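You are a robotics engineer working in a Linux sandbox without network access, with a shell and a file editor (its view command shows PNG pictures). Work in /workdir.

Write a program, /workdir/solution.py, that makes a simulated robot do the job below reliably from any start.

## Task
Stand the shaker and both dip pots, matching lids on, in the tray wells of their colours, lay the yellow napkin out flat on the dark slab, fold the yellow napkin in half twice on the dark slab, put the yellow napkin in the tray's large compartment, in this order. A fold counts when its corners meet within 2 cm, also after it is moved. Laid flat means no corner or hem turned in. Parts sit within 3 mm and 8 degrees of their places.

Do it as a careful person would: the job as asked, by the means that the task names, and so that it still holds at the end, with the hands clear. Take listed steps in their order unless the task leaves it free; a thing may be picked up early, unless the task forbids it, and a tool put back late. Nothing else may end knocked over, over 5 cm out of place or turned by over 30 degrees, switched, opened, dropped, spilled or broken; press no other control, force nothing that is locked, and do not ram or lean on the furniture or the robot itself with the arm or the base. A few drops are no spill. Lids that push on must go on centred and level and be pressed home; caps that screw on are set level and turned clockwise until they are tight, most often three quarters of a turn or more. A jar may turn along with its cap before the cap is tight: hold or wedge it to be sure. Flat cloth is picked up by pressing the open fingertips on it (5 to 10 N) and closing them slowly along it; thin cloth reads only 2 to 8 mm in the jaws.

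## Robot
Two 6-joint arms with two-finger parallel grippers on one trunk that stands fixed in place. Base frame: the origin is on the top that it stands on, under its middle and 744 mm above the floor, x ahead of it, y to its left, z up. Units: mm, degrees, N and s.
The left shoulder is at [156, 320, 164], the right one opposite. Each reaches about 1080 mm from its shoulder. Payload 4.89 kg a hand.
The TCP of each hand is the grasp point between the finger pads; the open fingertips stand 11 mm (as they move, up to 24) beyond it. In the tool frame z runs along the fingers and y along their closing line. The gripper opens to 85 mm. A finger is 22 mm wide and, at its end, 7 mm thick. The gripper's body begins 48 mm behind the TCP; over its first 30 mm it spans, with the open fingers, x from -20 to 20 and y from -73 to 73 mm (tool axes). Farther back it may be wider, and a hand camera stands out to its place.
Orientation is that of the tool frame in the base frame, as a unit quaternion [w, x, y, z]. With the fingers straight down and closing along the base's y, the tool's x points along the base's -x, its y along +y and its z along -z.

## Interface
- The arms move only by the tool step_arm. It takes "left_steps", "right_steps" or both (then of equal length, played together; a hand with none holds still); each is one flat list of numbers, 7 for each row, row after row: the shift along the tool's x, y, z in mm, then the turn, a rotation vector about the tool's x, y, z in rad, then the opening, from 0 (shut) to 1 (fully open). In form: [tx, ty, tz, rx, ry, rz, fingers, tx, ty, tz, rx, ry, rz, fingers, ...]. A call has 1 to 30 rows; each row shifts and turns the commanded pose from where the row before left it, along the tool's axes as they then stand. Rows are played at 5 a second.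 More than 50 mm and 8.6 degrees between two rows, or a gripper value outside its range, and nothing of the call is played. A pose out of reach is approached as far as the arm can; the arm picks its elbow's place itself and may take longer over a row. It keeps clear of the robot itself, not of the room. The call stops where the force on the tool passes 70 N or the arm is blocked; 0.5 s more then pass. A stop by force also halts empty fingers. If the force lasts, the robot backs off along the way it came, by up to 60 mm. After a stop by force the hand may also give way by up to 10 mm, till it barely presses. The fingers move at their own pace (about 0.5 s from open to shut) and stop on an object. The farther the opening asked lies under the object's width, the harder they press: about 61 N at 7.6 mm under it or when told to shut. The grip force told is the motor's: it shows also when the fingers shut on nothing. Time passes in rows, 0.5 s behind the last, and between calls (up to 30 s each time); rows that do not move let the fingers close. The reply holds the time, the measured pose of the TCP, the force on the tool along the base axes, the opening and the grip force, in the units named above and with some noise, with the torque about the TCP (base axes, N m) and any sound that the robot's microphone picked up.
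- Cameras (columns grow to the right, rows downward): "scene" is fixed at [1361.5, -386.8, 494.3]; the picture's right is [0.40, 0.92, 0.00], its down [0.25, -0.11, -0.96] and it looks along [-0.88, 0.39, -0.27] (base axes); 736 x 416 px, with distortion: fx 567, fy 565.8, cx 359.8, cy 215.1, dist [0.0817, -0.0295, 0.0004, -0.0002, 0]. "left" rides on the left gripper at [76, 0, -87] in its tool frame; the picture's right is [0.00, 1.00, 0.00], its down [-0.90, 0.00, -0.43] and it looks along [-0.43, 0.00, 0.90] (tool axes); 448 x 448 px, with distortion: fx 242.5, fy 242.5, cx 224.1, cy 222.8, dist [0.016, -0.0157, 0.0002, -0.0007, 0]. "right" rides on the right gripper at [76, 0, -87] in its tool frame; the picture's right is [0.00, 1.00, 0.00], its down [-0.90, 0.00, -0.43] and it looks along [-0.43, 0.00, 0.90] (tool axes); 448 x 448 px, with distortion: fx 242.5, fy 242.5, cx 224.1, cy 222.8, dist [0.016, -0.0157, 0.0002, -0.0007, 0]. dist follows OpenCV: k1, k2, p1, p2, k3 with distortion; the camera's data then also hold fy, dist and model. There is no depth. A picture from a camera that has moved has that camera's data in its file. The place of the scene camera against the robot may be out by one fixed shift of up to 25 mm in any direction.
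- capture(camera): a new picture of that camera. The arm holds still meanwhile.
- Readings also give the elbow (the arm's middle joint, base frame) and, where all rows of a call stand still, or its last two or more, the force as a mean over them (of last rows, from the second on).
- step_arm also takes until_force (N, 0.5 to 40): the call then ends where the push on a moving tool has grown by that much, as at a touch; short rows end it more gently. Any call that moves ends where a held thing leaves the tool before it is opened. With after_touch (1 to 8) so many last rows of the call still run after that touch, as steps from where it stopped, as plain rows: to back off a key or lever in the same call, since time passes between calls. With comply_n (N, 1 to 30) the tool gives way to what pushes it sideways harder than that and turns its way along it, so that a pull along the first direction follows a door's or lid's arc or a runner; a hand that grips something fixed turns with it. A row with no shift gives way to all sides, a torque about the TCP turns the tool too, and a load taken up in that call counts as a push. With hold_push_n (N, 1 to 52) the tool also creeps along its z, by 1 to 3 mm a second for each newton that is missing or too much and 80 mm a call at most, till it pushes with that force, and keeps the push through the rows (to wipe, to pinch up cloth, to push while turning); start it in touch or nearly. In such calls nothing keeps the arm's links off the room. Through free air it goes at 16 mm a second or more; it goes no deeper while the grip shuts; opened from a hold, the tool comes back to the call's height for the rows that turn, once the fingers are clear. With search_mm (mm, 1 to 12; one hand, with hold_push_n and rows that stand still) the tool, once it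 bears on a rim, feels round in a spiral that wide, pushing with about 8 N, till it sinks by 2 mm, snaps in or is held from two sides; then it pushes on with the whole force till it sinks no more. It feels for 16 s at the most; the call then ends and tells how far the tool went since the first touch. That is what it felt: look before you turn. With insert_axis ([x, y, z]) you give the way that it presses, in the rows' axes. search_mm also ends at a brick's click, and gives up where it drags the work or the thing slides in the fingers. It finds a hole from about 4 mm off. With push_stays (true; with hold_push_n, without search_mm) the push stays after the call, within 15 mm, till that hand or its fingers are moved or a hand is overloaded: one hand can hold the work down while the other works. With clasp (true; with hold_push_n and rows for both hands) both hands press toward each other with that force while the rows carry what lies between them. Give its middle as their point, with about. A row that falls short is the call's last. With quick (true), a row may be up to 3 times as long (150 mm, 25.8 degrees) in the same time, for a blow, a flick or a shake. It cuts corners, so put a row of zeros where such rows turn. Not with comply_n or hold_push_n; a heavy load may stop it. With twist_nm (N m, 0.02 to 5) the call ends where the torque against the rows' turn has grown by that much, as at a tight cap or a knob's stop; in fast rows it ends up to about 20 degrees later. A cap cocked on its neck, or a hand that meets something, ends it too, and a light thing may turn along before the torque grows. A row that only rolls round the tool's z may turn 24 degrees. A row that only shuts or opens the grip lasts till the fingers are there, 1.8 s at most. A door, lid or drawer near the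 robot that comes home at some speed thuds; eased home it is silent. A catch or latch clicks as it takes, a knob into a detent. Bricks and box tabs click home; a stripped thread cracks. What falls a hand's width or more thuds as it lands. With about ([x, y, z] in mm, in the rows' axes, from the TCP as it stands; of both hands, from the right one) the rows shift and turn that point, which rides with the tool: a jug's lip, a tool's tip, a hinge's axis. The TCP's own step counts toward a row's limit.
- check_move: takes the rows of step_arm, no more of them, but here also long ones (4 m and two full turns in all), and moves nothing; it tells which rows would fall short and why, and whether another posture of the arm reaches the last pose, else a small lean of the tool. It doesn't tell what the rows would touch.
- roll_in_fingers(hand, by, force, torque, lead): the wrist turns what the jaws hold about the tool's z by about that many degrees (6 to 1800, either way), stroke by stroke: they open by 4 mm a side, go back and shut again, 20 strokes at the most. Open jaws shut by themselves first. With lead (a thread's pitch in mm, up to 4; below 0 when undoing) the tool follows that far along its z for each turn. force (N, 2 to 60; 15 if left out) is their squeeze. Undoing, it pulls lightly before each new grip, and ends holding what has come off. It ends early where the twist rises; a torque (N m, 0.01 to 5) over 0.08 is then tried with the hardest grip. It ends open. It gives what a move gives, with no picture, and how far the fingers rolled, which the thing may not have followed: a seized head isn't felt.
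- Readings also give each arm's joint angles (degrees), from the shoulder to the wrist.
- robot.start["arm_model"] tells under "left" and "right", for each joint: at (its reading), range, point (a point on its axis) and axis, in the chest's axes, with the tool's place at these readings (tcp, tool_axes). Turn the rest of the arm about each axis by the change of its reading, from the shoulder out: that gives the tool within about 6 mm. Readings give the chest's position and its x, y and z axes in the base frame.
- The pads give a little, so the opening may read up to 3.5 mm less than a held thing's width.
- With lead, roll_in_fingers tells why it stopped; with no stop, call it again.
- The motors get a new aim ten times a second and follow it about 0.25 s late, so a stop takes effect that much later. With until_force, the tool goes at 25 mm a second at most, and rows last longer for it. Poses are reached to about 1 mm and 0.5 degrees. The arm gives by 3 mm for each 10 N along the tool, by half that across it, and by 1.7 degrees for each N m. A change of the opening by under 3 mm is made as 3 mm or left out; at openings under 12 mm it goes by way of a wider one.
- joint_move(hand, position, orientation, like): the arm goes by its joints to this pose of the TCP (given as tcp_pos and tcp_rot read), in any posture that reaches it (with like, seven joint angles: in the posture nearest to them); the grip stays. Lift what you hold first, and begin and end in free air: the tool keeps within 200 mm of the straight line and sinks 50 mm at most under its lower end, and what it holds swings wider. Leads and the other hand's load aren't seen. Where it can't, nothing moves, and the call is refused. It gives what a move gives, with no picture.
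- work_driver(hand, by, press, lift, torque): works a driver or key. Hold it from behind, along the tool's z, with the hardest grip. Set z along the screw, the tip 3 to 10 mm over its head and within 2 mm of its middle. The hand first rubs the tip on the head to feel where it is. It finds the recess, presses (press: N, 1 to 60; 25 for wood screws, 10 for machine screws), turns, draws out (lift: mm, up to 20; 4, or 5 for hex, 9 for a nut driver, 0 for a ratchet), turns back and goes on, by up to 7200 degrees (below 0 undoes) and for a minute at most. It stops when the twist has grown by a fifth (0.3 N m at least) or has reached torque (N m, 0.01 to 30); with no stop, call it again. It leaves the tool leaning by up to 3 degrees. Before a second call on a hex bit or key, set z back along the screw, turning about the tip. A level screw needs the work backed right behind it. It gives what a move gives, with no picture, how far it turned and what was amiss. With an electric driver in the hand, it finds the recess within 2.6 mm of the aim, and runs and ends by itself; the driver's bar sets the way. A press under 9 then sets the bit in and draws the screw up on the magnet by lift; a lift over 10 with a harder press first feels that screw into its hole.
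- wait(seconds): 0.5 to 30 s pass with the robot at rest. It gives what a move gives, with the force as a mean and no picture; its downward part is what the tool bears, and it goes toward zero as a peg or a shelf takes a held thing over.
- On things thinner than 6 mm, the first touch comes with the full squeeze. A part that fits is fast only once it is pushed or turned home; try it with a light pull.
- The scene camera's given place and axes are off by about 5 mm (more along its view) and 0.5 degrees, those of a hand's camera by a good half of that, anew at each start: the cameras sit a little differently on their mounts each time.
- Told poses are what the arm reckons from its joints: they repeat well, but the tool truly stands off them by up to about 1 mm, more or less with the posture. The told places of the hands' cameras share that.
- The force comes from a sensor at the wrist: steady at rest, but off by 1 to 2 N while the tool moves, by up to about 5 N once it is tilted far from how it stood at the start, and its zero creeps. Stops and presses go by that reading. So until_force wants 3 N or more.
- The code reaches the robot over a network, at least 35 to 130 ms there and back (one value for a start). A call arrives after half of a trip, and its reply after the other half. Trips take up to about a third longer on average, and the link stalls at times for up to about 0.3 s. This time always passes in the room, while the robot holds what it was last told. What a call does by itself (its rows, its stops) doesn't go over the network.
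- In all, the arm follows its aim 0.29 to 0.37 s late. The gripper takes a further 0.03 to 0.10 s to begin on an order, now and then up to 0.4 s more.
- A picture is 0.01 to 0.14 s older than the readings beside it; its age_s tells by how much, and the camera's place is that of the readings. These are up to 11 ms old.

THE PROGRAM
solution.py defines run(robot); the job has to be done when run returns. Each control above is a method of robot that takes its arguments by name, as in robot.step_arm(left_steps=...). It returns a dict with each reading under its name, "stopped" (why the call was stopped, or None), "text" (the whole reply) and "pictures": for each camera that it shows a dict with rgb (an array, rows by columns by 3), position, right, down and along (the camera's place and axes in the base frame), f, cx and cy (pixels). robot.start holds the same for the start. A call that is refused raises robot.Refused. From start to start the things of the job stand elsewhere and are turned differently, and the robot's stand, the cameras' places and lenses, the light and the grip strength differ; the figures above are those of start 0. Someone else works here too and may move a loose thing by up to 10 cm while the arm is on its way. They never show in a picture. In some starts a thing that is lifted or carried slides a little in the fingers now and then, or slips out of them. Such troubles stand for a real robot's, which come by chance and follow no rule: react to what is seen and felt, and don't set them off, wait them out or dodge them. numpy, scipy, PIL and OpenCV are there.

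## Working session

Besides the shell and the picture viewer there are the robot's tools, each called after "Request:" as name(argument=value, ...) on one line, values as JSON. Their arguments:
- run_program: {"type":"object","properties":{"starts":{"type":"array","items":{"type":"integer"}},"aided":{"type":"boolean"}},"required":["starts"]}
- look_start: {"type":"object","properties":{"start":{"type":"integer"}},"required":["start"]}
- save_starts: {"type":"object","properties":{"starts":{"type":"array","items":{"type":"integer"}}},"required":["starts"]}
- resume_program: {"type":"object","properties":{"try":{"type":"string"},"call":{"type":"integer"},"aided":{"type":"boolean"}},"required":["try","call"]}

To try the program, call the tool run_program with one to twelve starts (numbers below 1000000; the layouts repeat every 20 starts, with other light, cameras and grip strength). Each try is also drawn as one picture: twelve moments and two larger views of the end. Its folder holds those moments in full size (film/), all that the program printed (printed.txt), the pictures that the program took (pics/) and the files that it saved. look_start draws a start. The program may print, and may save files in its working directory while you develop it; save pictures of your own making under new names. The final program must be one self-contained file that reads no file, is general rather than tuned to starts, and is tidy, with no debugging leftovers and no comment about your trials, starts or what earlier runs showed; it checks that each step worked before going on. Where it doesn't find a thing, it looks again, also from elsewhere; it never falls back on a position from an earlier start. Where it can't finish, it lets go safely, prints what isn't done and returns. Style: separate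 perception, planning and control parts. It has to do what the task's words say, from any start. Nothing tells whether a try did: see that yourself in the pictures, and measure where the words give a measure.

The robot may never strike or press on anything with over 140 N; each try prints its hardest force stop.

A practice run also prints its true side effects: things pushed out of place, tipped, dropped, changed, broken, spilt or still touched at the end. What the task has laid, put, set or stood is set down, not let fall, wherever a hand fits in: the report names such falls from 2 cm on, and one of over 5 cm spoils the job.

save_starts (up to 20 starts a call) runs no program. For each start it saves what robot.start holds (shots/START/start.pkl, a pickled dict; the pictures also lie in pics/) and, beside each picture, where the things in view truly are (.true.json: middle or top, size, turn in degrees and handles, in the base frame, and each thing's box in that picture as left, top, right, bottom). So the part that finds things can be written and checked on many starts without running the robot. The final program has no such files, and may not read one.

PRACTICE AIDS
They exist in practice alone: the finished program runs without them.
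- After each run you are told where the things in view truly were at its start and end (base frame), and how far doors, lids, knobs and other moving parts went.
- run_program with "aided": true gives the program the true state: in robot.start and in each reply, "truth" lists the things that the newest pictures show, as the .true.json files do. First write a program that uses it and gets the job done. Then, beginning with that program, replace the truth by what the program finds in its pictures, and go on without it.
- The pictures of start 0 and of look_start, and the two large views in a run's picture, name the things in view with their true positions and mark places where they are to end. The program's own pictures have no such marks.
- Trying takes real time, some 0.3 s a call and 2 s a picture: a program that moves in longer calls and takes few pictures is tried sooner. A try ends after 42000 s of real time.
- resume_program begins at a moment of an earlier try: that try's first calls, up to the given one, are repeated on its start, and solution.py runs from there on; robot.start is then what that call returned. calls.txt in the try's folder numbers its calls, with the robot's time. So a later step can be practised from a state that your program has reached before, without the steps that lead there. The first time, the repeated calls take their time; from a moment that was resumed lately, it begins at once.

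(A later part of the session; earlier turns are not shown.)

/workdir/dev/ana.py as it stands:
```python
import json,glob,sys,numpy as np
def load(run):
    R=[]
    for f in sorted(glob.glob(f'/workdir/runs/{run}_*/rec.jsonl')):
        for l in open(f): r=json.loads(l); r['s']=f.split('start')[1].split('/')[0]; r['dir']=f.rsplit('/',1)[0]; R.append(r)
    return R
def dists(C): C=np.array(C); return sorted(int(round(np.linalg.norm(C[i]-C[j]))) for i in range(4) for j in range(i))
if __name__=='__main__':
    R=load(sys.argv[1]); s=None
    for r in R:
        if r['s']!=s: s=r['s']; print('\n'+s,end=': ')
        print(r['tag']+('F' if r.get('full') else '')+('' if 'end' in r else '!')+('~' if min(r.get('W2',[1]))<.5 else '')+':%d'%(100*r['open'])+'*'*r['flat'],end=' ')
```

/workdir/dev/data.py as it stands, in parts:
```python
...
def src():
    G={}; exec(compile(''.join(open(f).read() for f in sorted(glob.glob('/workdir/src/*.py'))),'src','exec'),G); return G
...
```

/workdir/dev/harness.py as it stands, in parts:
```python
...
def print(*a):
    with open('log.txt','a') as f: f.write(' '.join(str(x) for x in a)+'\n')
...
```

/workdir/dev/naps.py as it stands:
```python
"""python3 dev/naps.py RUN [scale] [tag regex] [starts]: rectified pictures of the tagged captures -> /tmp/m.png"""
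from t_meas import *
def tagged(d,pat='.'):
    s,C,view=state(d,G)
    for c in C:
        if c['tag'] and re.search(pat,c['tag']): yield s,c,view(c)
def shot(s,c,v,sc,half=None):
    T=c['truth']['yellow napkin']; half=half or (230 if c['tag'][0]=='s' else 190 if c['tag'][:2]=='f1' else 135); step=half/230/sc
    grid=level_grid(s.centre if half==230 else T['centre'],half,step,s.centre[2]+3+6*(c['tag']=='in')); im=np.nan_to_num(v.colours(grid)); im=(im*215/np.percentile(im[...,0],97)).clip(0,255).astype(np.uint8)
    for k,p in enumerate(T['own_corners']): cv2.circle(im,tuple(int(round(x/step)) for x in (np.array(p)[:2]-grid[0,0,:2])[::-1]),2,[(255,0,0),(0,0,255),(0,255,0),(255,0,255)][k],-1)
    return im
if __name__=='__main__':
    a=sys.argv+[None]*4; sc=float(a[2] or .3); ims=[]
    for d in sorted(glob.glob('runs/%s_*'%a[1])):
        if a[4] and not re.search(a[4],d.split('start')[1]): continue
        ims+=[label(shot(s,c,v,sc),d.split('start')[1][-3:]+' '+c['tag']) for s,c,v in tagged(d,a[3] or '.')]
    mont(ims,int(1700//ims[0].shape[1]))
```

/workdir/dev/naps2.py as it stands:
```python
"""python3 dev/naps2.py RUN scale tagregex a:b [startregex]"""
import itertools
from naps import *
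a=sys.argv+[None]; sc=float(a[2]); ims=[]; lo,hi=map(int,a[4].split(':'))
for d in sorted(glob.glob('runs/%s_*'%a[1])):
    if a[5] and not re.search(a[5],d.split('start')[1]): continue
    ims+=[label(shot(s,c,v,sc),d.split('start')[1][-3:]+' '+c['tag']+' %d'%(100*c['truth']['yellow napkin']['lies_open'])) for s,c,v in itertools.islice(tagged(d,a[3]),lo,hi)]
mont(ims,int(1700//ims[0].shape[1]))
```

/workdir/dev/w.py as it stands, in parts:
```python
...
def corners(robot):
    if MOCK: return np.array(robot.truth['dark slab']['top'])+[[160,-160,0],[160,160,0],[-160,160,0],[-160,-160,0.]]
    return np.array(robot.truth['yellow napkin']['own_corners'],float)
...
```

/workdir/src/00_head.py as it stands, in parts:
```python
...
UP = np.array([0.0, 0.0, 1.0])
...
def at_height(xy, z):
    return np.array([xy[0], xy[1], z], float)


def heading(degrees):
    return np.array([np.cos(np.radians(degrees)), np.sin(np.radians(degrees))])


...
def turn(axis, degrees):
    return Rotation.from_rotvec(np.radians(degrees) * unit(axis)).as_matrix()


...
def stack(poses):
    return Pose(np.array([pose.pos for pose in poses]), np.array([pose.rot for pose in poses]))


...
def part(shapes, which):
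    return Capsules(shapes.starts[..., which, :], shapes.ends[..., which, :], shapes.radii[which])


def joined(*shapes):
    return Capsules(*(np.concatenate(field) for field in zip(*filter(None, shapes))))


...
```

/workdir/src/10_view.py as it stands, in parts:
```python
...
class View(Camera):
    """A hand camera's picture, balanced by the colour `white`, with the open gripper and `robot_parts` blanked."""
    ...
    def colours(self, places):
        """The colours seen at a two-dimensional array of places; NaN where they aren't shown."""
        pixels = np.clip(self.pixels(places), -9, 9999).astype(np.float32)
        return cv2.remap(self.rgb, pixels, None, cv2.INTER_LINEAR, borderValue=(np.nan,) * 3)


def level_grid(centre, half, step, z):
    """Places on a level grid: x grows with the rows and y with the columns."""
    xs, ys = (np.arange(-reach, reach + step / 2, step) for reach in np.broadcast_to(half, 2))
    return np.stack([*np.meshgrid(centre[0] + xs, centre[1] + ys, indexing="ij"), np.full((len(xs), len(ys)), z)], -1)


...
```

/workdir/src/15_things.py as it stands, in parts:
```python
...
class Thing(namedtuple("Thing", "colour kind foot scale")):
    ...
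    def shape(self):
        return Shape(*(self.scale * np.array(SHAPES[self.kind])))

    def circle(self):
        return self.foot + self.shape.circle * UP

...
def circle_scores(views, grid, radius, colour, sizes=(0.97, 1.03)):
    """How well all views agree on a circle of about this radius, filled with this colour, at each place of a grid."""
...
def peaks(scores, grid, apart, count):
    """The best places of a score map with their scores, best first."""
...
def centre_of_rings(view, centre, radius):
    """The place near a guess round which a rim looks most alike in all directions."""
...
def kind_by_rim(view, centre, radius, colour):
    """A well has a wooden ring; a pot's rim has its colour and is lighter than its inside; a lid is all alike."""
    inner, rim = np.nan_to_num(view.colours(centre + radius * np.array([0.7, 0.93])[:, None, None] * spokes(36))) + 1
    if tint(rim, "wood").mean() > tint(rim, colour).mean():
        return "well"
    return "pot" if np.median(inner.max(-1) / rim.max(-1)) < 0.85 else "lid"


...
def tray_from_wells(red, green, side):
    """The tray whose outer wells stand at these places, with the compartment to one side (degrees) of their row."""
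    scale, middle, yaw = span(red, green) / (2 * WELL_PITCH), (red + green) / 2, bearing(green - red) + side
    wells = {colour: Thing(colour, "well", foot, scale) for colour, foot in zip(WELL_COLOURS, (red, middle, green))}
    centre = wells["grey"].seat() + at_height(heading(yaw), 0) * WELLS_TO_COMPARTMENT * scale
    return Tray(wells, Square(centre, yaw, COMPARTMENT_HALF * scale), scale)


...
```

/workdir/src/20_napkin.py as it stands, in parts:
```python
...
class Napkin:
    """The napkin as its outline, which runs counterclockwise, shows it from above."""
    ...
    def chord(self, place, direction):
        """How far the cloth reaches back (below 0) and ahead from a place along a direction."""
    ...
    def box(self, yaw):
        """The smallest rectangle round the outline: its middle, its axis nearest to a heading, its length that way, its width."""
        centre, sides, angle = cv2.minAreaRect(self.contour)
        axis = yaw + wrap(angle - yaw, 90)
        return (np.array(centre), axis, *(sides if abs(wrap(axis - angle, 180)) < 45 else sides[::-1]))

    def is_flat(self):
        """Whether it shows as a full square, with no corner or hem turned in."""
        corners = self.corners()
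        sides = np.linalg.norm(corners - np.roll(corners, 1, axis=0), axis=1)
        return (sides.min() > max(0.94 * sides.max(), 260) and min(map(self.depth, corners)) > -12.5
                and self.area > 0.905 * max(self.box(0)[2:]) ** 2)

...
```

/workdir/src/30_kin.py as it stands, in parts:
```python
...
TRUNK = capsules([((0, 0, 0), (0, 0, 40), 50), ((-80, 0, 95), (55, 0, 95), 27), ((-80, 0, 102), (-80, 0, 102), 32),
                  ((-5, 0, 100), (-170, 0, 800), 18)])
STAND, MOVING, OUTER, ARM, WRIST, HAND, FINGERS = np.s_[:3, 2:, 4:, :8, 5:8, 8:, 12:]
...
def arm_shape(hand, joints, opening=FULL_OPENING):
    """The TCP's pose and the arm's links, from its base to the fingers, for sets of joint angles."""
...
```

```bash
cd /workdir/dev; python3 - <<'E'
from ana import *
from data import *
globals().update(src())
for run in('033','034'):
  seen=set()
  for r in load(run):
    if r['tag']=='sh' and r['s'] not in seen and 'Cd' in r:
        seen.add(r['s']); d=lambda k:[round(np.linalg.norm(np.array(r[k][i])-r[k][(i+1)%4])) for i in range(4)]
        P=np.array(r['Pd']); C=np.array(r['Cd']); A=turn(UP,r['lay']['yaw']); near=[np.linalg.norm(C-p,axis=1).argmin() for p in P]
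        print(r['s'],'half %.0f'%r['grasp']['half'],d('C0')[1],d('Cr')[1],d('Cd'),d('C1'),[(int(i),*map(int,((C[i]-p)@A).round())) for i,p in zip(near,P)],[h[1:] for h in r['holds'].values()])
E
cd ..; python3 dev/naps2.py 034 0.8 '^(sl|sh)$' 0:2 '1505|1547'
```

```text
1200 half 138 114 105 [298, 306, 328, 300] [317, 323, 328, 321] [(1, 5, 4, 18), (0, 6, -15, 23)] [[-90, 30], [90, 0]]
1225 half 136 102 98 [303, 311, 328, 311] [318, 319, 328, 324] [(0, 11, 4, 21), (1, 7, -30, 12)] [[-90, 15], [-90, 15]]
1241 half 135 319 309 [299, 311, 306, 317] [321, 320, 326, 317] [(1, 2, 36, 18), (2, 6, -8, 22)] [[-90, -15], [-90, -15]]
1262 half 133 102 97 [301, 307, 322, 300] [319, 315, 322, 311] [(1, 13, 5, 23), (0, 13, -34, 19)] [[-90, 30], [90, -15]]
1283 half 133 98 97 [305, 310, 298, 254] [319, 320, 298, 265] [(0, 13, 18, 22), (1, 10, -16, 17)] [[-90, 0], [90, 15]]
1307 half 133 94 93 [295, 313, 308, 295] [318, 322, 309, 306] [(0, 10, 10, 20), (1, 10, -16, 17)] [[-90, 30], [90, 0]]
1328 half 134 266 279 [302, 295, 307, 295] [309, 304, 307, 314] [(1, -9, 26, 10), (0, 4, -10, 16)] [[-90, -15], [90, 30]]
1350 half 135 103 102 [308, 311, 288, 271] [321, 321, 288, 284] [(0, 13, 17, 21), (1, 9, -24, 16)] [[-90, 0], [90, 0]]
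1372 half 138 107 98 [299, 304, 327, 301] [318, 323, 327, 322] [(1, 5, 1, 22), (0, 5, -16, 22)] [[90, -15], [90, 0]]
1395 half 135 115 109 [303, 305, 327, 300] [317, 326, 327, 320] [(1, 5, 9, 18), (0, 5, -27, 19)] [[-90, 15], [-90, 15]]
1416 half 136 101 95 [299, 313, 326, 312] [316, 323, 326, 323] [(1, 9, 7, 17), (0, 14, -8, 24)] [[-90, 15], [90, 15]]
1437 half 130 103 101 [298, 308, 325, 300] [313, 316, 325, 310] [(0, 10, 30, 17), (1, 11, -11, 19)] [[-90, -15], [90, 30]]
1441 half 129 304 304 [318, 305, 312, 319] [317, 313, 325, 319] [(2, 11, 9, 20), (1, 9, -32, 4)] [[-90, 30], [90, 0]]
1460 half 130 105 106 [296, 287, 324, 279] [312, 320, 324, 314] [(1, -4, 15, 26), (0, -4, -16, 25)] [[-90, 30], [90, 0]]
1488 half 135 100 95 [301, 312, 325, 308] [319, 321, 325, 319] [(1, 10, 5, 18), (0, 13, -20, 23)] [[-90, 30], [90, 0]]
1505 half 138 96 92 [308, 264, 323, 290] [320, 291, 323, 322] [(1, 0, 15, 21), (0, 0, -19, 25)] [[90, 0], [90, 0]]
1532 half 137 114 107 [302, 312, 327, 313] [313, 325, 326, 325] [(1, 10, 4, 16), (0, 12, -18, 20)] [[90, -15], [90, 0]]
1547 half 138 107 104 [307, 284, 323, 301] [319, 289, 323, 322] [(1, 3, 16, 12), (0, 5, -17, 22)] [[-90, 0], [-90, 0]]
1576 half 136 101 97 [301, 312, 329, 313] [317, 324, 328, 325] [(1, 11, 9, 20), (0, 11, -7, 20)] [[-90, 15], [90, 15]]
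1582 half 137 102 93 [300, 315, 322, 308] [313, 325, 322, 322] [(1, 8, 2, 13), (0, 13, -26, 22)] [[-90, 30], [90, -15]]
1619 half 137 103 95 [296, 313, 327, 312] [316, 324, 327, 323] [(1, 9, 2, 16), (0, 12, -15, 21)] [[-90, 15], [90, 0]]
1629 half 137 106 104 [311, 304, 325, 302] [316, 323, 325, 325] [(1, 5, 23, 18), (0, 6, -16, 24)] [[90, 0], [90, 0]]
1655 half 135 107 102 [301, 316, 326, 302] [314, 321, 326, 322] [(1, 4, 31, 11), (0, 7, -2, 26)] [[90, 15], [90, 15]]
1671 half 137 115 102 [296, 322, 327, 307] [310, 327, 327, 321] [(1, 6, 4, 11), (0, 10, -14, 18)] [[-90, 30], [90, 0]]
```

View /tmp/m.png

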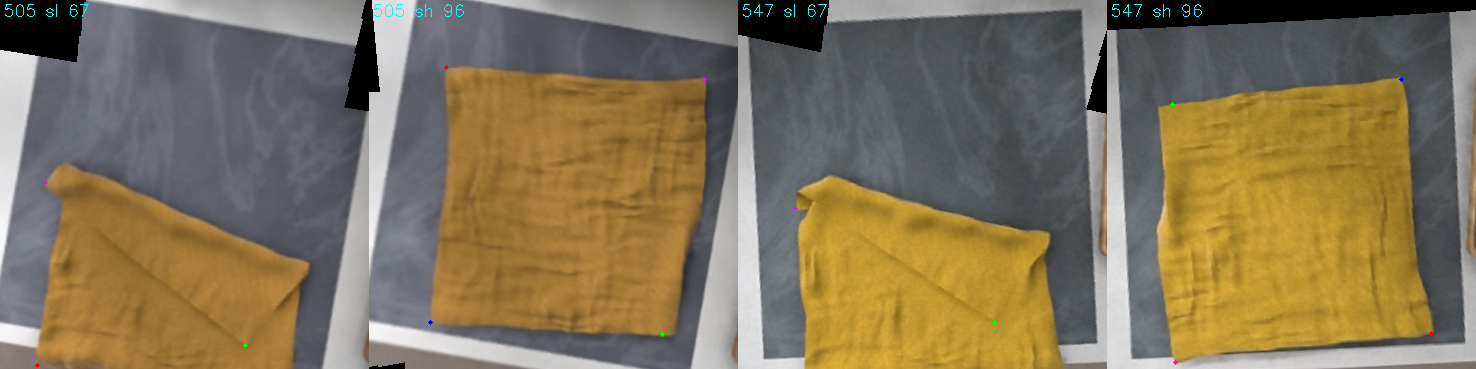

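```bash
cd /workdir/dev; cat > an10.py <<'E'
"""flatness features"""
from ana import *
import collections
from data import *
globals().update(src())
rows=[]
for run in sys.argv[1:]:
  seen=collections.Counter()
  for r in load(run):
    if r['tag']=='sh' and 'outline' in r and r['open']>.88:
        seen[r['s']]+=1
        if seen[r['s']]>3: continue
        O=np.array(r['outline']); O=np.stack([O,(O+np.roll(O,-1,0))/2],1).reshape(-1,2); n=Napkin(O); Q=n.corners(); C=np.array(r['C1'])
        S=np.array([[1,-1],[1,1],[-1,1],[-1,-1.]])*162; X=C[:,:2]-C[:,:2].mean(0); U,_,V=np.linalg.svd(S.T@X); E=np.linalg.norm(S@U@V-X,axis=1)
        c,y,L,W=n.box(r['lay']['yaw']); ch=lambda y,w:[int(np.ptp(n.chord(c+t*(w/2-28)*heading(y+90),heading(y)))) for t in(-1,-.5,0,.5,1)]
        tips=np.array([O[((O-c)@heading(y+a)).argmax()] for a in(-45,45,135,225)]); ts=np.linalg.norm(tips-np.roll(tips,-1,0),axis=1)
        rows.append((E.max(),r['s'],r['open'],dists(C)[0],'F%d'%n.is_flat(),'d%d'%-min(map(n.depth,Q)),'q%.3f'%(n.area/cv2.contourArea(Q.astype(np.float32))),ch(y,W),ch(y+90,L),'tips',ts.astype(int),'E%d'%E.argmax(),'z%d'%np.ptp(C[:,2]),'top%d'%r['top'],'+-'[r['grasp']['lean']<0]))
for r in sorted(rows,key=lambda r:r[0]): print('%d'%r[0],*[str(x).replace(', ',',') for x in r[1:]])
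E
python3 an10.py 032 033 034
```

```text
2 960 0.98 319 F1 d4 q1.008 [324,318,321,320,323] [322,319,316,315,318] tips [314 319 319 321] E0 z2 top4 +
3 1576 0.98 317 F1 d4 q1.008 [324,317,318,320,324] [315,315,316,313,321] tips [310 322 319 320] E0 z1 top5 +
3 1225 0.98 318 F1 d6 q1.006 [318,320,320,317,325] [317,313,317,312,319] tips [312 320 319 314] E1 z5 top7 -
3 1200 0.98 317 F1 d6 q1.005 [325,319,319,320,323] [320,318,318,315,321] tips [312 320 321 319] E1 z1 top6 +
4 1416 0.97 316 F1 d5 q1.005 [321,316,318,321,323] [318,319,319,314,319] tips [311 318 319 317] E1 z2 top6 +
4 1395 0.97 317 F1 d5 q1.008 [323,315,317,321,322] [320,321,320,315,318] tips [312 319 318 318] E0 z2 top5 +
4 1488 0.97 319 F1 d4 q1.003 [317,312,313,318,317] [317,314,312,310,315] tips [312 314 314 314] E0 z1 top6 +
4 1619 0.98 316 F1 d4 q1.006 [323,317,317,320,322] [317,319,318,315,318] tips [311 319 319 319] E0 z2 top4 +
5 1241 0.97 317 F1 d4 q1.003 [318,313,317,321,320] [316,315,319,315,315] tips [314 317 312 318] E0 z9 top8 -
5 1372 0.98 318 F1 d5 q1.006 [323,317,321,320,322] [318,317,318,313,322] tips [314 320 322 318] E0 z1 top4 +
5 1629 0.98 316 F1 d5 q1.006 [322,315,317,319,320] [315,319,317,314,316] tips [310 317 318 319] E0 z1 top5 +
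5 1532 0.98 316 F1 d9 q1.001 [320,322,321,312,319] [316,314,317,318,324] tips [305 312 320 322] E3 z5 top9 +
6 1441 0.96 313 F1 d4 q1.003 [319,322,319,313,320] [312,312,315,316,318] tips [307 319 314 312] E2 z4 top9 +
6 1655 0.96 314 F0 d9 q1.004 [322,318,319,319,322] [316,314,315,313,317] tips [307 317 317 319] E0 z1 top4 +
6 1582 0.97 313 F1 d7 q1.008 [324,317,320,318,321] [314,312,314,312,318] tips [309 317 315 317] E1 z11 top12 +
7 1022 0.96 315 F1 d4 q1.003 [317,312,314,316,317] [314,314,313,311,313] tips [309 315 315 313] E0 z9 top10 +
7 1416 0.98 314 F1 d8 q1.005 [325,320,322,318,325] [317,315,319,320,326] tips [311 323 320 318] E1 z8 top8 +
7 1262 0.94 311 F1 d5 q1.005 [313,309,312,315,312] [315,314,308,307,314] tips [311 308 316 312] E0 z19 top20 +
7 1532 0.97 313 F0 d6 q1.012 [324,317,318,318,323] [313,311,315,313,317] tips [306 318 320 320] E0 z0 top7 +
8 1505 0.97 310 F1 d10 q1.005 [321,318,319,321,326] [311,314,315,316,321] tips [302 320 318 321] E2 z15 top15 -
8 1671 0.97 310 F1 d8 q1.007 [320,315,316,317,320] [310,313,314,310,315] tips [304 318 315 317] E0 z0 top6 +
8 1460 0.93 312 F1 d3 q1.006 [316,311,314,314,317] [313,316,311,310,316] tips [307 314 319 310] E0 z7 top14 +
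9 1146 0.95 310 F1 d10 q1.000 [319,315,318,319,310] [308,311,310,313,317] tips [300 306 316 316] E1 z1 top17 +
10 1437 0.94 310 F1 d6 q1.005 [315,316,313,310,313] [313,315,307,302,316] tips [307 306 316 311] E0 z9 top12 -
10 996 0.94 308 F1 d4 q1.003 [313,315,313,309,313] [318,316,314,308,315] tips [318 307 310 308] E0 z18 top18 +
11 1372 0.95 305 F1 d9 q1.006 [317,316,319,318,323] [304,312,314,313,318] tips [303 316 317 309] E1 z6 top13 +
12 1460 0.92 306 F1 d8 q1.001 [312,315,316,316,310] [308,306,306,309,320] tips [306 309 314 304] E1 z6 top12 +
13 1262 0.95 304 F0 d16 q0.996 [314,316,315,313,310] [303,307,315,309,308] tips [303 301 310 303] E1 z5 top16 +
14 1437 0.94 302 F1 d10 q0.996 [314,310,314,314,311] [313,316,315,312,299] tips [308 306 299 310] E3 z6 top17 -
16 1671 0.98 309 F0 d13 q1.001 [321,317,317,315,312] [313,315,316,312,317] tips [307 316 306 320] E3 z2 top8 -
16 1350 0.99 307 F0 d21 q0.998 [323,320,316,315,306] [314,318,321,319,320] tips [310 304 315 318] E3 z29 top28 -
16 1241 0.91 300 F0 d16 q0.989 [285,289,308,310,312] [171,309,318,310,300] tips [308 313 296 295] E1 z10 top16 -
18 1307 0.98 306 F1 d8 q1.006 [319,320,318,317,318] [316,315,313,311,320] tips [313 316 306 316] E3 z6 top6 -
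18 1262 0.94 298 F0 d13 q0.994 [295,309,316,313,316] [312,312,313,304,310] tips [305 309 312 289] E0 z18 top22 +
21 1547 0.96 289 F1 d10 q1.007 [323,315,314,303,306] [321,320,317,315,313] tips [314 301 314 320] E2 z0 top15 +
21 1328 0.95 303 F0 d10 q0.996 [315,315,320,313,314] [312,308,314,308,301] tips [311 304 304 315] E3 z26 top25 -
22 1328 0.94 304 F0 d9 q0.996 [312,311,319,313,311] [305,309,316,311,305] tips [309 299 304 316] E1 z21 top20 -
22 1505 0.96 291 F0 d16 q1.003 [321,318,316,305,303] [318,314,314,312,315] tips [311 300 316 317] E2 z0 top15 +
26 1395 0.94 294 F0 d12 q0.990 [312,315,320,311,313] [307,307,314,311,311] tips [304 307 308 299] E3 z7 top16 -
33 1416 0.93 291 F0 d9 q1.001 [323,313,307,280,287] [191,317,321,316,319] tips [314 270 319 319] E1 z2 top28 +
34 1655 0.98 291 F0 d24 q1.001 [323,321,323,320,312] [311,315,317,317,323] tips [315 290 320 318] E3 z7 top7 +
35 1655 0.99 290 F0 d26 q0.999 [307,321,321,322,324] [314,312,315,318,319] tips [311 317 324 288] E3 z3 top7 -
35 1350 0.92 283 F0 d22 q0.991 [275,279,299,307,306] [313,317,319,317,168] tips [309 303 315 268] E1 z80 top28 -
35 1328 0.94 281 F0 d16 q0.989 [278,306,309,303,311] [318,310,315,309,293] tips [310 303 281 312] E3 z26 top25 -
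40 1532 0.9 254 F0 d11 q1.014 [288,286,289,290,313] [175,313,314,316,326] tips [303 317 323 273] E2 z17 top19 -
42 1350 0.96 284 F0 d29 q0.999 [322,319,318,317,307] [318,315,315,315,299] tips [314 320 279 318] E3 z9 top16 -
47 1283 0.95 265 F0 d33 q0.990 [319,318,315,313,296] [319,316,314,310,291] tips [314 280 313 318] E3 z9 top19 -
```

```bash
cd /workdir; grep -B2 "passed its limit" runs/03[234]_*/log.txt | grep -v "napkin:" | sed 's/runs.//; s/.log.txt//; s/the force on the tool passed its limit//' | cut -c1-230; cd dev; python3 - <<'E'
from ana import *
import collections
o=collections.defaultdict(list)
for run in('033','034'):
  for r in load(run):
    if 'Cp' in r and r.get('held') and r['s']!='1416':
        P=np.array(r['Pd']); C=np.array(r['Cd']); z=r['slab'][0][2]; near=np.argsort(-C[:,2])[:2]
        o[r['tag'],r['leans'][1]].append('%d>%d'%tuple(np.array(r[k])[near,2].max()-z for k in('Cp','C1')))
for k in sorted(o): print(k,*o[k])
E
```

```text
033_start1241-  #247 t443.8 step L [151.3, 195.6, 24.7] F[0.1, -0.3, 1.0] w10.4 g0 R [165.1, -70.3, 24.2] F[-0.7, -0.6, -0.2] w10.4 g0  
033_start1241-  #248 t446.0 step L [151.8, 195.8, 25.0] F[0.6, 0.9, 0.6] w10.8 g0 R [165.7, -69.9, 24.0] F[1.2, 3.0, 11.5] w10.4 g0  
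033_start1241:  #249 t447.4 step L [152.2, 195.0, 24.3] F[0.2, -1.0, 6.9] w10.4 g0 R [165.6, -69.4, 23.5] F[-2.4, -2.1, 9.4] w10.4 g0 stopped in row 3 (left hand):  at 76 N (the readings are from after the  
--
033_start1328-  #499 t1093.5 step L [187.4, 70.2, 19.7] F[-0.8, 1.6, 5.8] w45.6 g1 R [262.7, -74.5, 20.3] F[-1.4, -0.9, 5.2] w45.6 g1  
033_start1328-  #500 t1094.9 step L [187.4, 70.2, 19.7] F[-0.6, 1.3, 5.5] w45.6 g0 R [262.7, -74.5, 20.3] F[-1.2, -0.9, 5.2] w45.6 g1  
033_start1328:  #501 t1097.4 step L [205.5, 80.6, 22.1] F[0.4, 0.5, -0.8] w2.0 g25 R [280.9, -63.3, 23.6] F[-2.1, 0.5, 1.7] w2.4 g24 stopped in row 7 (left hand):  at 75 N (the readings are from after the  
--
034_start1441-  #567 t1042.6 step L [314.7, 452.7, 27.8] F[-0.8, 0.1, 0.9] w10.4 g0  
034_start1441-  #568 t1044.0 step L [314.8, 452.7, 27.1] F[-1.7, 0.0, 4.4] w10.4 g0  
034_start1441:  #569 t1044.8 step L [316.9, 454.7, 31.9] F[1.5, -1.8, 16.2] w13.2 g9 stopped in row 1 (left hand):  at 336 N (the readings are from after the 
--
034_start1460-  #329 t670.6 step L [280.8, 251.4, 21.1] F[-0.3, 0.3, 1.6] w9.9 g0 R [467.8, 126.0, 22.3] F[0.3, 1.2, 0.4] w10.3 g0  
034_start1460-  #330 t672.6 step L [281.3, 251.1, 21.0] F[3.4, -0.6, -18.4] w9.9 g0 R [467.8, 126.1, 22.0] F[0.1, 1.0, 1.8] w10.3 g0  
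034_start1460:  #331 t673.8 step L [281.8, 251.0, 21.1] F[0.5, 0.0, 0.4] w9.9 g0 R [467.8, 126.2, 22.1] F[0.0, 0.2, 1.3] w10.3 g0 stopped in row 3 (left hand):  at 81 N (the readings are from after the  
--
034_start1619-  #442 t938.0 step L [310.5, 402.0, 21.7] F[-0.9, 0.7, 3.8] w9.1 g0  
034_start1619-  #443 t939.4 step L [310.5, 402.0, 21.7] F[-0.8, 0.4, 4.1] w9.1 g0  
034_start1619:  #444 t940.3 step L [311.9, 402.0, 27.8] F[1.4, -0.9, 11.3] w16.1 g10 stopped in row 1 (left hand):  at 133 N (the readings are from after the 
--
034_start1655-  #200 t367.8 step L [485.1, -137.2, 16.8] F[-1.3, 0.7, 4.1] w10.5 g0 R [219.3, -164.5, 17.3] F[-0.2, 0.5, 1.3] w10.5 g0  
034_start1655-  #201 t369.0 step L [485.1, -137.2, 16.8] F[-1.1, 0.9, 4.1] w10.5 g1 R [219.1, -164.4, 16.9] F[1.4, 0.8, 2.3] w10.5 g0  
034_start1655:  #202 t370.3 step L [485.1, -137.1, 17.0] F[-1.0, 1.0, 0.7] w10.5 g0 R [219.0, -164.5, 17.0] F[1.0, 0.2, 3.0] w10.5 g0 stopped in row 3 (right hand):  at 74 N (the readings are from after the 
--
034_start1655-  #307 t586.3 step L [480.8, -137.6, 17.0] F[-0.9, -0.1, 2.9] w10.5 g0 R [222.9, -164.1, 17.5] F[-1.2, -1.7, 1.0] w10.5 g0  
034_start1655-  #308 t587.5 step L [480.9, -137.7, 16.9] F[-0.7, 0.3, 4.2] w10.5 g0 R [222.5, -164.3, 17.2] F[1.8, 1.1, 0.9] w10.5 g0  
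034_start1655:  #309 t588.5 step L [481.0, -137.6, 17.1] F[-0.7, 0.3, 0.4] w10.5 g0 R [222.6, -164.1, 17.4] F[0.9, 0.7, 1.0] w10.5 g0 stopped in row 3 (right hand):  at 70 N (the readings are from after the 
('f1', -10) 17>11
('f1', 0) 11>3 7>7
('f1', 25) 6>10 20>13 5>2 0>0 11>10
('f1', 40) 4>5 1>1
('f2', -10) 20>6
('f2', 10) 15>9 16>15 9>8
('f2', 25) 17>13 8>2
('f2', 40) 1>2 7>6 8>7 2>2 10>8 3>3 10>9 4>4 5>4 9>8 2>2 3>3
('in', 20) 15>16 18>18 9>9
('in', 35) 16>16 12>12 11>8 23>23 9>9
('sh', -10) 9>12 0>0 11>6
('sh', 0) 0>0
('sh', 15) 1>1 8>8 15>10 13>6 4>2 13>13 28>28 28>28 0>0 2>0 27>19 2>2 1>0 1>1 0>0 7>7 2>2
('sh', 30) 4>4 4>3 3>4 9>9 6>5 8>8 19>19 13>13 14>13 13>7 9>9 17>17 4>3 2>2 1>0 14>14 3>2 2>1 1>1 1>0 4>3 10>10 0>0 5>5 0>0
```

```bash
cd /workdir; grep -n -B6 "red well isn" runs/034_start1488/log.txt | head -8 | cut -c1-150; grep -n -B5 -A5 "held thing left" runs/034_start1441/log.txt | head -24 | cut -c1-170; grep -n -B4 -A3 "held thing left" runs/034_start1576/log.txt | head -9 | cut -c1-170; cat src/10_view.py | sed -n 1,75p
```

```text
69-  #72 cap025 right
70-  #73 t127.8 step R [473.1, -269.8, 157.0] F[1.4, -1.0, -2.4] w55.2 g87  
71-  #75 t130.1 step R [348.5, -166.9, 63.7] F[1.0, -1.8, -2.7] w55.2 g86  
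72-  #76 t134.6 step R [349.1, -166.7, 39.4] F[1.2, -1.7, -1.1] w55.2 g87 stopped in row 19 (right hand): the force on the tool changed by as much as 
73-  #77 t136.0 step R [349.1, -166.7, 39.4] F[1.7, -1.7, -1.3] w72.8 g0  
74-  #78 t138.7 step R [472.1, -270.9, 155.4] F[1.0, -1.5, -1.7] w84.8 g0  
75:red pot: the red well isn't where it should be
--
46-  #47 t75.0 step R [187.2, -244.2, 68.5] F[-1.3, -0.6, 0.4] w60.0 g0  
47-  #48 t76.6 step R [187.2, -244.2, 68.6] F[-1.3, -0.5, 0.6] w37.6 g56  
48-  #49 t78.0 step R [187.3, -244.3, 94.7] F[-1.0, -0.4, -1.1] w37.6 g55  
49-  #50 t79.8 step R [197.6, -183.5, 194.1] F[-0.8, -0.7, -1.0] w36.8 g51  
50-  #51 t82.3 step L [494.6, 164.0, 414.5] F[0.3, -0.2, 0.1] w85.2 g0  
51:  #52 t84.6 step R [281.2, -5.9, 239.1] F[-0.9, -0.7, -0.7] w25.6 g0 stopped in row 8 (right hand): the held thing left the tool; the commanded pose is now the measure
52:grey shaker: a move stopped in row 8 (right hand): the held thing left the tool; the commanded pose is now the measured one
53-  #53 t86.0 step L [494.5, 164.2, 414.5] F[0.3, -0.1, 0.0] w85.2 g0 R [281.1, -5.7, 239.0] F[-0.9, -0.8, -0.4] w45.6 g0  
54-  #54 t87.6 step L [494.5, 164.2, 414.5] F[0.5, 0.1, 0.3] w85.2 g0 R [281.2, -5.7, 239.0] F[-1.0, -1.0, -0.7] w85.2 g0  
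55-  #55 t90.4 step L [351.3, 465.8, 391.0] F[0.9, 0.4, 0.3] w85.2 g0  
56-  #56 cap022 left
57-  #57 t93.4 step L [156.2, 204.6, 391.5] F[1.0, 0.2, 0.0] w85.2 g0  
--
252-  #254 cap099 right
253-  #255 t400.2 step R [450.2, -336.7, 62.5] F[0.3, 0.0, 0.6] w80.4 g0  
254-  #256 t402.2 step R [449.7, -336.1, 36.2] F[0.3, -0.4, 1.1] w80.4 g0  
255-  #257 t404.4 step R [450.1, -336.1, 36.5] F[0.3, -0.4, 3.3] w54.8 g54  
256-  #258 t405.6 step R [449.0, -336.7, 61.8] F[0.0, 0.0, -1.0] w54.8 g53  
257:  #259 t407.4 step R [475.6, -264.5, 184.3] F[0.0, 0.1, 0.0] w44.0 g0 stopped in row 5 (right hand): the held thing left the tool; the commanded pose is now the measu
258:green pot: a move stopped in row 5 (right hand): the held thing left the tool; the commanded pose is now the measured one
259-  #260 t408.8 step L [564.1, 416.8, 415.4] F[-0.4, 0.1, -0.8] w85.2 g0 R [475.6, -264.5, 184.2] F[-0.1, 0.0, -0.1] w64.0 g0  
260-  #261 t410.2 step L [564.1, 416.8, 415.4] F[-0.7, 0.1, -0.9] w85.2 g0 R [475.6, -264.5, 184.1] F[-0.2, -0.5, -0.1] w84.8 g0  
261-  #262 t412.6 step L [335.0, 512.5, 391.6] F[0.4, 1.0, -0.7] w85.2 g0  
262-  #263 cap100 left
101-  #105 t216.7 step L [-8.5, -258.5, 39.5] F[0.2, -1.2, -0.2] w40.0 g0  
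102-  #106 t218.3 step L [-8.5, -258.5, 39.5] F[0.1, -1.1, 0.3] w16.1 g20  
103-  #107 t219.5 step L [-7.5, -258.0, 64.9] F[0.3, -1.1, -1.0] w16.1 g20  
104-  #108 t221.0 step L [-66.6, -248.4, 164.5] F[0.2, -0.6, -1.2] w16.1 g19  
105:  #109 t224.3 step L [330.7, 23.9, 212.7] F[-1.0, -1.7, -0.8] w5.9 g0 stopped in row 12 (left hand): the held thing left the tool; the commanded pose is now the measu
106:red lid: a move stopped in row 12 (left hand): the held thing left the tool; the commanded pose is now the measured one
107-  #110 t231.1 step L [330.9, 24.7, 65.3] F[-0.7, -0.7, 0.0] w5.9 g0  
108-  #111 t233.1 step L [330.0, 24.6, 36.0] F[-0.8, -0.6, 0.6] w5.9 g0  
109-  #112 t234.5 step L [330.0, 24.6, 36.0] F[-0.6, -0.5, 0.5] w26.0 g0 R [190.5, -985.7, 497.9] F[0.5, 0.0, -0.3] w85.1 g0  


# ======================================================================================
# Perception: pictures
# ======================================================================================

class Camera:
    """The geometry of a picture. `mount` corrects the camera's place (mm) and axes (degrees), along its own axes."""

    def __init__(self, picture, mount=(0.0,) * 6):
        axes = np.stack([picture["right"], picture["down"], picture["along"]], -1).astype(float)
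        self.origin = np.asarray(picture["position"], float) + axes @ mount[:3]
        self.axes = axes @ Rotation.from_rotvec(np.radians(mount[3:])).as_matrix()
        self.focal = np.array([picture["f"], picture.get("fy", picture["f"])], float)
        self.centre = np.array([picture["cx"], picture["cy"]], float)
        self.distortion = np.array(picture.get("dist", np.zeros(5)), float)

    def pixels(self, places):
        x, y, z = np.moveaxis((places - self.origin) @ self.axes, -1, 0)
        x, y = x / np.maximum(z, 1e-3), y / np.maximum(z, 1e-3)
        k1, k2, p1, p2, k3 = self.distortion
        r2 = np.minimum(x * x + y * y, 2.2)
        gain = 1 + r2 * (k1 + r2 * (k2 + r2 * k3)) + 2 * np.clip(p1 * y + p2 * x, -0.1, 0.1)
        return np.stack([x * gain + p2 * r2, y * gain + p1 * r2], -1) * self.focal + self.centre

    def on_level(self, pixels, z):
        """The places at a height that pixels look at."""
        lens = np.array([[self.focal[0], 0, self.centre[0]], [0, self.focal[1], self.centre[1]], [0, 0, 1]])
        flat = cv2.undistortPoints(np.reshape(pixels, (-1, 1, 2)).astype(float), lens, self.distortion)[:, 0]
        rays = np.c_[flat, np.ones(len(flat))] @ self.axes.T
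        return self.origin + rays * ((z - self.origin[2]) / np.minimum(rays[:, 2:], -1e-3))

    def pixel_size(self, place):
        return np.linalg.norm(place - self.origin) / self.focal[0]


class View(Camera):
    """A hand camera's picture, balanced by the colour `white`, with the open gripper and `robot_parts` blanked."""

    def __init__(self, picture, mount=(0.0,) * 6, white=1.0, robot_parts=None):
        super().__init__(picture, mount)
        self.rgb = (np.asarray(picture["rgb"]) / white).astype(np.float32)
        pixels = np.stack(np.indices(self.rgb.shape[:2])[::-1], -1)
        x, y = np.moveaxis((pixels - self.centre) / self.focal, -1, 0)
        self.rgb[y > np.interp(abs(x), [0.27, 0.3, 0.55, 0.8], [0.58, 0.1, 0.1, 0.3])] = np.nan
        if robot_parts is not None:
            coarse = pixels[2::4, 2::4]
            ends = self.on_level(coarse, 50.0)
            gaps = gap(capsules([(self.origin + 0 * ends, ends, 3)]), robot_parts).reshape(coarse.shape[:2])
            self.rgb[cv2.resize(gaps, self.rgb.shape[1::-1]) < 0] = np.nan

    def colours(self, places):
        """The colours seen at a two-dimensional array of places; NaN where they aren't shown."""
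        pixels = np.clip(self.pixels(places), -9, 9999).astype(np.float32)
        return cv2.remap(self.rgb, pixels, None, cv2.INTER_LINEAR, borderValue=(np.nan,) * 3)


def level_grid(centre, half, step, z):
    """Places on a level grid: x grows with the rows and y with the columns."""
    xs, ys = (np.arange(-reach, reach + step / 2, step) for reach in np.broadcast_to(half, 2))
    return np.stack([*np.meshgrid(centre[0] + xs, centre[1] + ys, indexing="ij"), np.full((len(xs), len(ys)), z)], -1)


def tone(colours):
    """Colours on a scale on which a step doesn't depend on the light."""
    return np.log(colours + 8.0)


def tint(colours, name):
    """How surely (0 to 1) colours are of the named kind."""
    tones = tone(colours)
    warm, gold = tones[..., 0] - tones[..., 1], tones[..., 1] - tones[..., 2]
    red = ramp(warm - 0.8 * np.maximum(gold, 0), 0.08, 0.25)
    if name == "red":
        return red
```

```bash
cd /workdir; grep -h -E "^(grey|red|green).*(left the tool|slipped)" runs/0[23]*/log.txt | cut -d: -f1 | sort | uniq -c; grep -l RIGID runs/0[23]*/log.txt | wc -l; for f in $(grep -l -E "^(grey|red|green).*(left the tool|slipped)" runs/0[23]*/log.txt); do echo $f $(grep -E "^(grey|red|green).*(left the tool|slipped)" $f | cut -d: -f1 | tr '\n' ,) $(grep RIGID $f); done; sed -n 58,70p runs/034_start1488/log.txt | cut -c1-120; python3 - <<'E'
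import pickle,cv2,numpy as np
ims=[pickle.load(open(f,'rb'))['pic']['rgb'] for f in('runs/034_start1488/cap025.pk','runs/034_start1441/cap033.pk','runs/034_start1441/cap034.pk')]
cv2.imwrite('/tmp/m.png',np.hstack(ims)[...,::-1])
E
```

```text
      4 green lid
      3 green pot
      4 grey shaker
      1 red lid
54
runs/021_start302/log.txt green pot, RIGID 3.0/z6/t0 1.2/z6/t0 0.3/z6/t0 1.0/z39/t0 1.4/z39/t0 RIGID 2.0/z6/t0 2.0/z6/t0 1.1/z6/t0 1.0/z39/t0 1.0/z39/t0
runs/022_start331/log.txt green pot, RIGID 1.1/z6/t0 1.7/z6/t0 710.7/z-8/t79 2.2/z40/t0 81.6/z0/t0 RIGID 1.1/z6/t0 1.7/z6/t0 710.7/z-8/t79 2.2/z40/t0 81.6/z0/t0
runs/032_start1112/log.txt grey shaker,green lid,green lid, RIGID 771.7/z-14/t98 1.0/z6/t0 0.5/z6/t0 1.0/z41/t0 1.0/z41/t0
runs/032_start1134/log.txt grey shaker, RIGID 0.7/z6/t0 2.0/z6/t0 0.9/z6/t0 0.0/z39/t0 1.4/z39/t0
runs/032_start1184/log.txt green lid, RIGID 1.3/z6/t0 1.3/z6/t0 0.9/z6/t0 1.4/z43/t0 1.0/z43/t0
runs/033_start1200/log.txt grey shaker, RIGID 737.5/z0/t0 1.3/z5/t0 1.2/z5/t0 1.4/z39/t0 1.0/z39/t0
runs/033_start1262/log.txt green lid, RIGID 0.5/z6/t0 1.2/z6/t0 0.5/z6/t0 0.0/z39/t0 0.0/z39/t0
runs/034_start1441/log.txt grey shaker,green pot, RIGID 438.9/z-15/t98 1.6/z6/t0 0.9/z6/t0 1.0/z40/t0 0.0/z40/t0
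runs/034_start1576/log.txt red lid, RIGID 1.7/z6/t0 1.0/z6/t0 2.0/z6/t0 1.0/z43/t0 1.0/z43/t0
  #60 cap023 left
put ('grey', 'shaker') left 30 0.3 1.8
  #61 t106.2 step R [472.3, -270.2, 155.3] F[0.7, -1.7, -1.6] w85.2 g0  
  #63 cap024 right
  #64 t108.7 step R [348.5, -166.3, 61.8] F[0.8, -2.1, -1.6] w81.2 g0  
  #65 t110.7 step R [349.3, -167.8, 36.7] F[0.8, -1.2, -1.0] w81.2 g0  
  #66 t112.9 step R [349.7, -167.0, 36.9] F[0.7, -1.0, -1.4] w55.2 g87  
  #67 t114.1 step R [348.7, -166.3, 62.5] F[1.0, -1.5, -2.7] w55.2 g86  
  #68 t116.2 step R [472.2, -270.0, 155.8] F[0.9, -1.1, -2.0] w55.2 g86  
  #69 t119.0 step L [564.0, 415.2, 414.6] F[-0.5, 0.3, 0.1] w85.2 g0  
  #70 t123.2 step R [334.6, 338.3, 155.0] F[1.6, -1.2, -2.3] w55.2 g87  
  #72 cap025 right
  #73 t127.8 step R [473.1, -269.8, 157.0] F[1.4, -1.0, -2.4] w55.2 g87  
```

View /tmp/m.png

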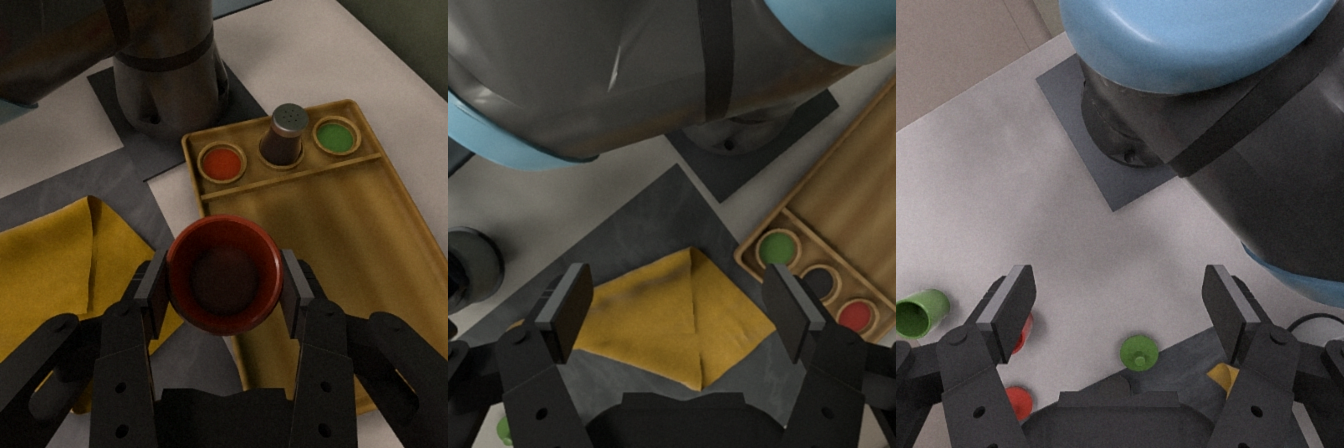

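```bash
cd /workdir/dev; sed -n 75,100p ../src/10_view.py; cat > /tmp/t.py <<'E'
import sys; sys.path.insert(0,'/workdir/dev')
from data import *
globals().update(src()); import pickle
d='/workdir/runs/034_start1488/'; c=pickle.load(open(d+'cap025.pk','rb')); sl,mounts,whites=pickle.load(open(d+'eyes.pk','rb'))
tr=c['truth']['bamboo tasting tray']; sc=tr['size'][1]/322; A=turn(UP,tr['yaw']); tray=tray_from_wells(*[at_height(tr['centre'],sl[0][2])+A@[k*74.5,114.4,0]*sc for k in(-1,1)],-90)
own,other=(arm_shape(s,np.delete(c['read'][s+'_joint angles'],2))[1] for s in('right','left'))
for parts in(None,joined(part(own,ARM),other,TRUNK)):
  v=View(c['pic'],mounts['right'],whites['right'],parts)
  for col in('red','green'):
    th=tray.wells[col]; grid=level_grid(th.foot,59,1.2,th.circle()[2]); near=np.linalg.norm(grid-th.circle(),axis=-1)<14
    (ce,score),=peaks(circle_scores([v],grid,th.shape.radius,th.colour,(0.96,1,1.04))*near,grid,1,1); ce=centre_of_rings(v,ce,th.shape.radius)
    print(col,score,ce-th.circle(),kind_by_rim(v,ce,th.shape.radius,col),np.isnan(v.colours(grid)).mean(),[round(float((circle_scores([v],grid,th.shape.radius,th.colour,(k,))*near).max()),2) for k in(.8,.85,.9,.95,1,1.05,1.1)])
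E
python3 /tmp/t.py; cat ../src/30_kin.py
```

```text
        return red
    if name == "green":
        return ramp(-warm, 0.05, 0.15) * ramp(gold, 0.03, 0.16)
    if name == "grey":
        return ramp(np.hypot(warm, gold), 0.3, 0.15)
    return ramp(gold, 0.12, 0.25) * ramp(warm, 0.0, 0.06) * (1 - red)


def edge_points(view, places, outward, reach, brighter_outside=False):
    """The sharpest step in colour along each line through `places`, and how strong it is."""
    pixel = view.pixel_size(places.mean(0))
    offsets = np.arange(-reach - 2 * pixel, reach + 2 * pixel, pixel / 4)
    seen = view.colours(places[:, None] + outward[:, None] * offsets[:, None]) + 8.0
    slopes = ndimage.gaussian_filter1d(seen, 3, axis=1, order=1, mode="nearest") / seen.mean(1, keepdims=True)
    steps = np.nan_to_num(slopes.mean(-1) if brighter_outside else np.linalg.norm(slopes, axis=-1))[:, 8:-8]
    best = steps.argmax(1)
    return places + outward * offsets[8 + best, None], 4 * steps.max(1) * (best > 0) * (best < steps.shape[1] - 1)


# ======================================================================================
# Perception: the slab, the table and the cameras' mounts
# ======================================================================================

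class Square(namedtuple("Square", "centre yaw half")):
    """A level square."""

red 0.31007326 [ 0.4 -2.6  0. ] well 0.0 [0.3, 0.32, 0.3, 0.3, 0.31, 0.26, 0.23]
green 0.6269657 [-1.2 -0.8  0. ] well 0.0 [0.56, 0.62, 0.6, 0.58, 0.63, 0.58, 0.51]
red 0.31007326 [ 0.4 -2.6  0. ] well 0.0 [0.3, 0.32, 0.3, 0.3, 0.31, 0.26, 0.23]
green 0.6269657 [-1.2 -0.8  0. ] well 0.0 [0.56, 0.62, 0.6, 0.58, 0.63, 0.58, 0.51]
# ======================================================================================
# Planning: the arms
# ======================================================================================

SHOULDER = np.array([60.0, -420.0, 164.0])  # of the right arm; the left arm is its mirror image
MIRROR = {"right": np.array([1.0, 1.0, 1.0]), "left": np.array([1.0, -1.0, 1.0])}
UPPER_ARM, FOREARM, WRIST_DROP, WRIST_SIDE, ARM_SIDE, HAND_LENGTH = 425.0, 392.0, 100.0, 127.0, 134.0, 242.0
JOINT_RANGE = np.array([[-170, 170], [-95, 112], [2, 164], [-66, 273], [-170, 170], [-175, 175]], float)
CAMERA_MOUNT = np.array([76.0, 0.0, -87.0])
TRUNK = capsules([((0, 0, 0), (0, 0, 40), 50), ((-80, 0, 95), (55, 0, 95), 27), ((-80, 0, 102), (-80, 0, 102), 32),
                  ((-5, 0, 100), (-170, 0, 800), 18)])
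STAND, MOVING, OUTER, ARM, WRIST, HAND, FINGERS = np.s_[:3, 2:, 4:, :8, 5:8, 8:, 12:]


def arm_joints(hand, pose):
    """Joint angles for poses of the TCP (elbow up); NaN where out of reach."""
    mirror = MIRROR[hand]
    x_tool, z_tool = pose.rot[..., 0] * mirror, pose.rot[..., 2] * mirror
    wrist = pose.pos * mirror - HAND_LENGTH * z_tool - SHOULDER
    with np.errstate(invalid="ignore", divide="ignore"):
        q1 = np.arctan2(wrist[..., 1], wrist[..., 0]) - np.arcsin(ARM_SIDE / np.hypot(wrist[..., 0], wrist[..., 1]))
        out = np.stack([np.cos(q1), np.sin(q1), 0 * q1], -1)
        side = np.cross(UP, out)
        drop = unit(np.cross(z_tool, side))
        fore_end = wrist - WRIST_DROP * drop
        r, z = dot(fore_end, out), fore_end[..., 2]
        q3 = np.arccos((r * r + z * z - UPPER_ARM ** 2 - FOREARM ** 2) / (2 * UPPER_ARM * FOREARM))
    q2 = np.arctan2(r, z) - np.arctan2(FOREARM * np.sin(q3), UPPER_ARM + FOREARM * np.cos(q3))
    q4 = q2 + q3 + np.pi - (np.arctan2(dot(drop, out), drop[..., 2]) + np.pi / 2) % (2 * np.pi)
    q5 = np.arccos(np.clip(dot(z_tool, side), -1, 1))
    q6 = np.arctan2(dot(x_tool, np.cross(drop, z_tool)), -dot(x_tool, drop))
    return np.degrees(np.stack([wrap(q1, 2 * np.pi), q2, q3, q4, q5, q6], -1))


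def arm_shape(hand, joints, opening=FULL_OPENING):
    """The TCP's pose and the arm's links, from its base to the fingers, for sets of joint angles."""
    q1, q2, q3, q4, q5, q6 = np.moveaxis(np.radians(joints), -1, 0)[..., None]
    out = np.concatenate([np.cos(q1), np.sin(q1), 0 * q1], -1)
    side = np.cross(UP, out)
    upper, fore, drop = (np.sin(a) * out + np.cos(a) * UP for a in (q2, q2 + q3, q2 + q3 + np.pi / 2 - q4))
    z_tool = np.cos(q5) * side + np.sin(q5) * np.cross(side, drop)
    x_tool = np.sin(q6) * np.cross(drop, z_tool) - np.cos(q6) * drop
    y_tool = np.cross(z_tool, x_tool)
    shoulder = SHOULDER + 0 * out
    elbow = shoulder + UPPER_ARM * upper
    fore_end = elbow + FOREARM * fore + (ARM_SIDE - WRIST_SIDE) * side
    wrist = fore_end + WRIST_DROP * drop + WRIST_SIDE * side
    tcp = wrist + HAND_LENGTH * z_tool
    opening = np.asarray(opening)[..., None]
    knuckle, tip = (28 + 0.28 * opening) * y_tool, (opening / 2 + 2) * y_tool
    camera, box = tcp + 76 * x_tool - 95 * z_tool, tcp - 55 * x_tool - 95 * z_tool
    tips = tcp + (tip_reach(opening) - 11) * z_tool
    links = capsules([
        (shoulder - 164 * UP, shoulder + 10 * UP, 72),
        (shoulder + 38 * side, shoulder + 158 * side, 60),
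        (shoulder + 138 * side, shoulder + 138 * side + 400 * upper, 50),
        (elbow + 27 * side, elbow + 147 * side, 55),
        (elbow + 7 * side, fore_end, 38),
        (fore_end - 20 * side, fore_end + 120 * side, 40),
        (wrist - 110 * drop, wrist + 10 * drop, 40),
        (wrist - 20 * z_tool, tcp - 142 * z_tool, 40),
        (tcp - 142 * z_tool, tcp - 110 * z_tool, 38),
        (camera, camera, 28),
        (box, box, 25),
        (tcp - 55 * z_tool - knuckle, tcp - 55 * z_tool + knuckle, 22),
        (tips + tip, tcp - 35 * z_tool + tip + 12 * y_tool, 12),
        (tips - tip, tcp - 35 * z_tool - tip - 12 * y_tool, 12)])
    mirror = MIRROR[hand]
    x_tool, z_tool = x_tool * mirror, z_tool * mirror
    pose = Pose(tcp * mirror, np.stack([x_tool, np.cross(z_tool, x_tool), z_tool], -1))
    return pose, Capsules(links.starts * mirror, links.ends * mirror, links.radii)


def own_room(joints, links):
    """How much room (mm) postures leave to the arm itself, the trunk, the joints' ends and singular postures."""
    lift, bend, pitch = np.moveaxis(np.radians(joints[..., 1:4]), -1, 0)
    wrist_reach = UPPER_ARM * np.sin(lift) + FOREARM * np.sin(lift + bend) + WRIST_DROP * np.cos(lift + bend - pitch)
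    return np.min([gap(part(links, WRIST), part(links, STAND)) - 30, stand_room(links, links),
                   gap(part(links, np.s_[2:12]), TRUNK) - 14, gap(part(links, FINGERS), TRUNK) - 6,
                   4 * np.minimum(joints - JOINT_RANGE[:, 0], JOINT_RANGE[:, 1] - joints).min(-1) - 12,
                   4 * (joints[..., 2] - 16), 4 * (65 - abs(joints[..., 4] - 90)), wrist_reach - 90], axis=0)


def stand_room(links, stand_links):
    """A hand's room to an arm's stand, round which the robot keeps a wide berth."""
    return (gap(part(links, HAND), part(stand_links, STAND)) - 24) / 2


def mutual_room(links, other_links):
    """How much room the two arms leave to each other."""
    return np.min([gap(part(links, ARM), other_links) - 15, gap(links, part(other_links, ARM)) - 15,
                   stand_room(links, other_links), gap(part(links, HAND), part(other_links, HAND)) - 4], axis=0)
```

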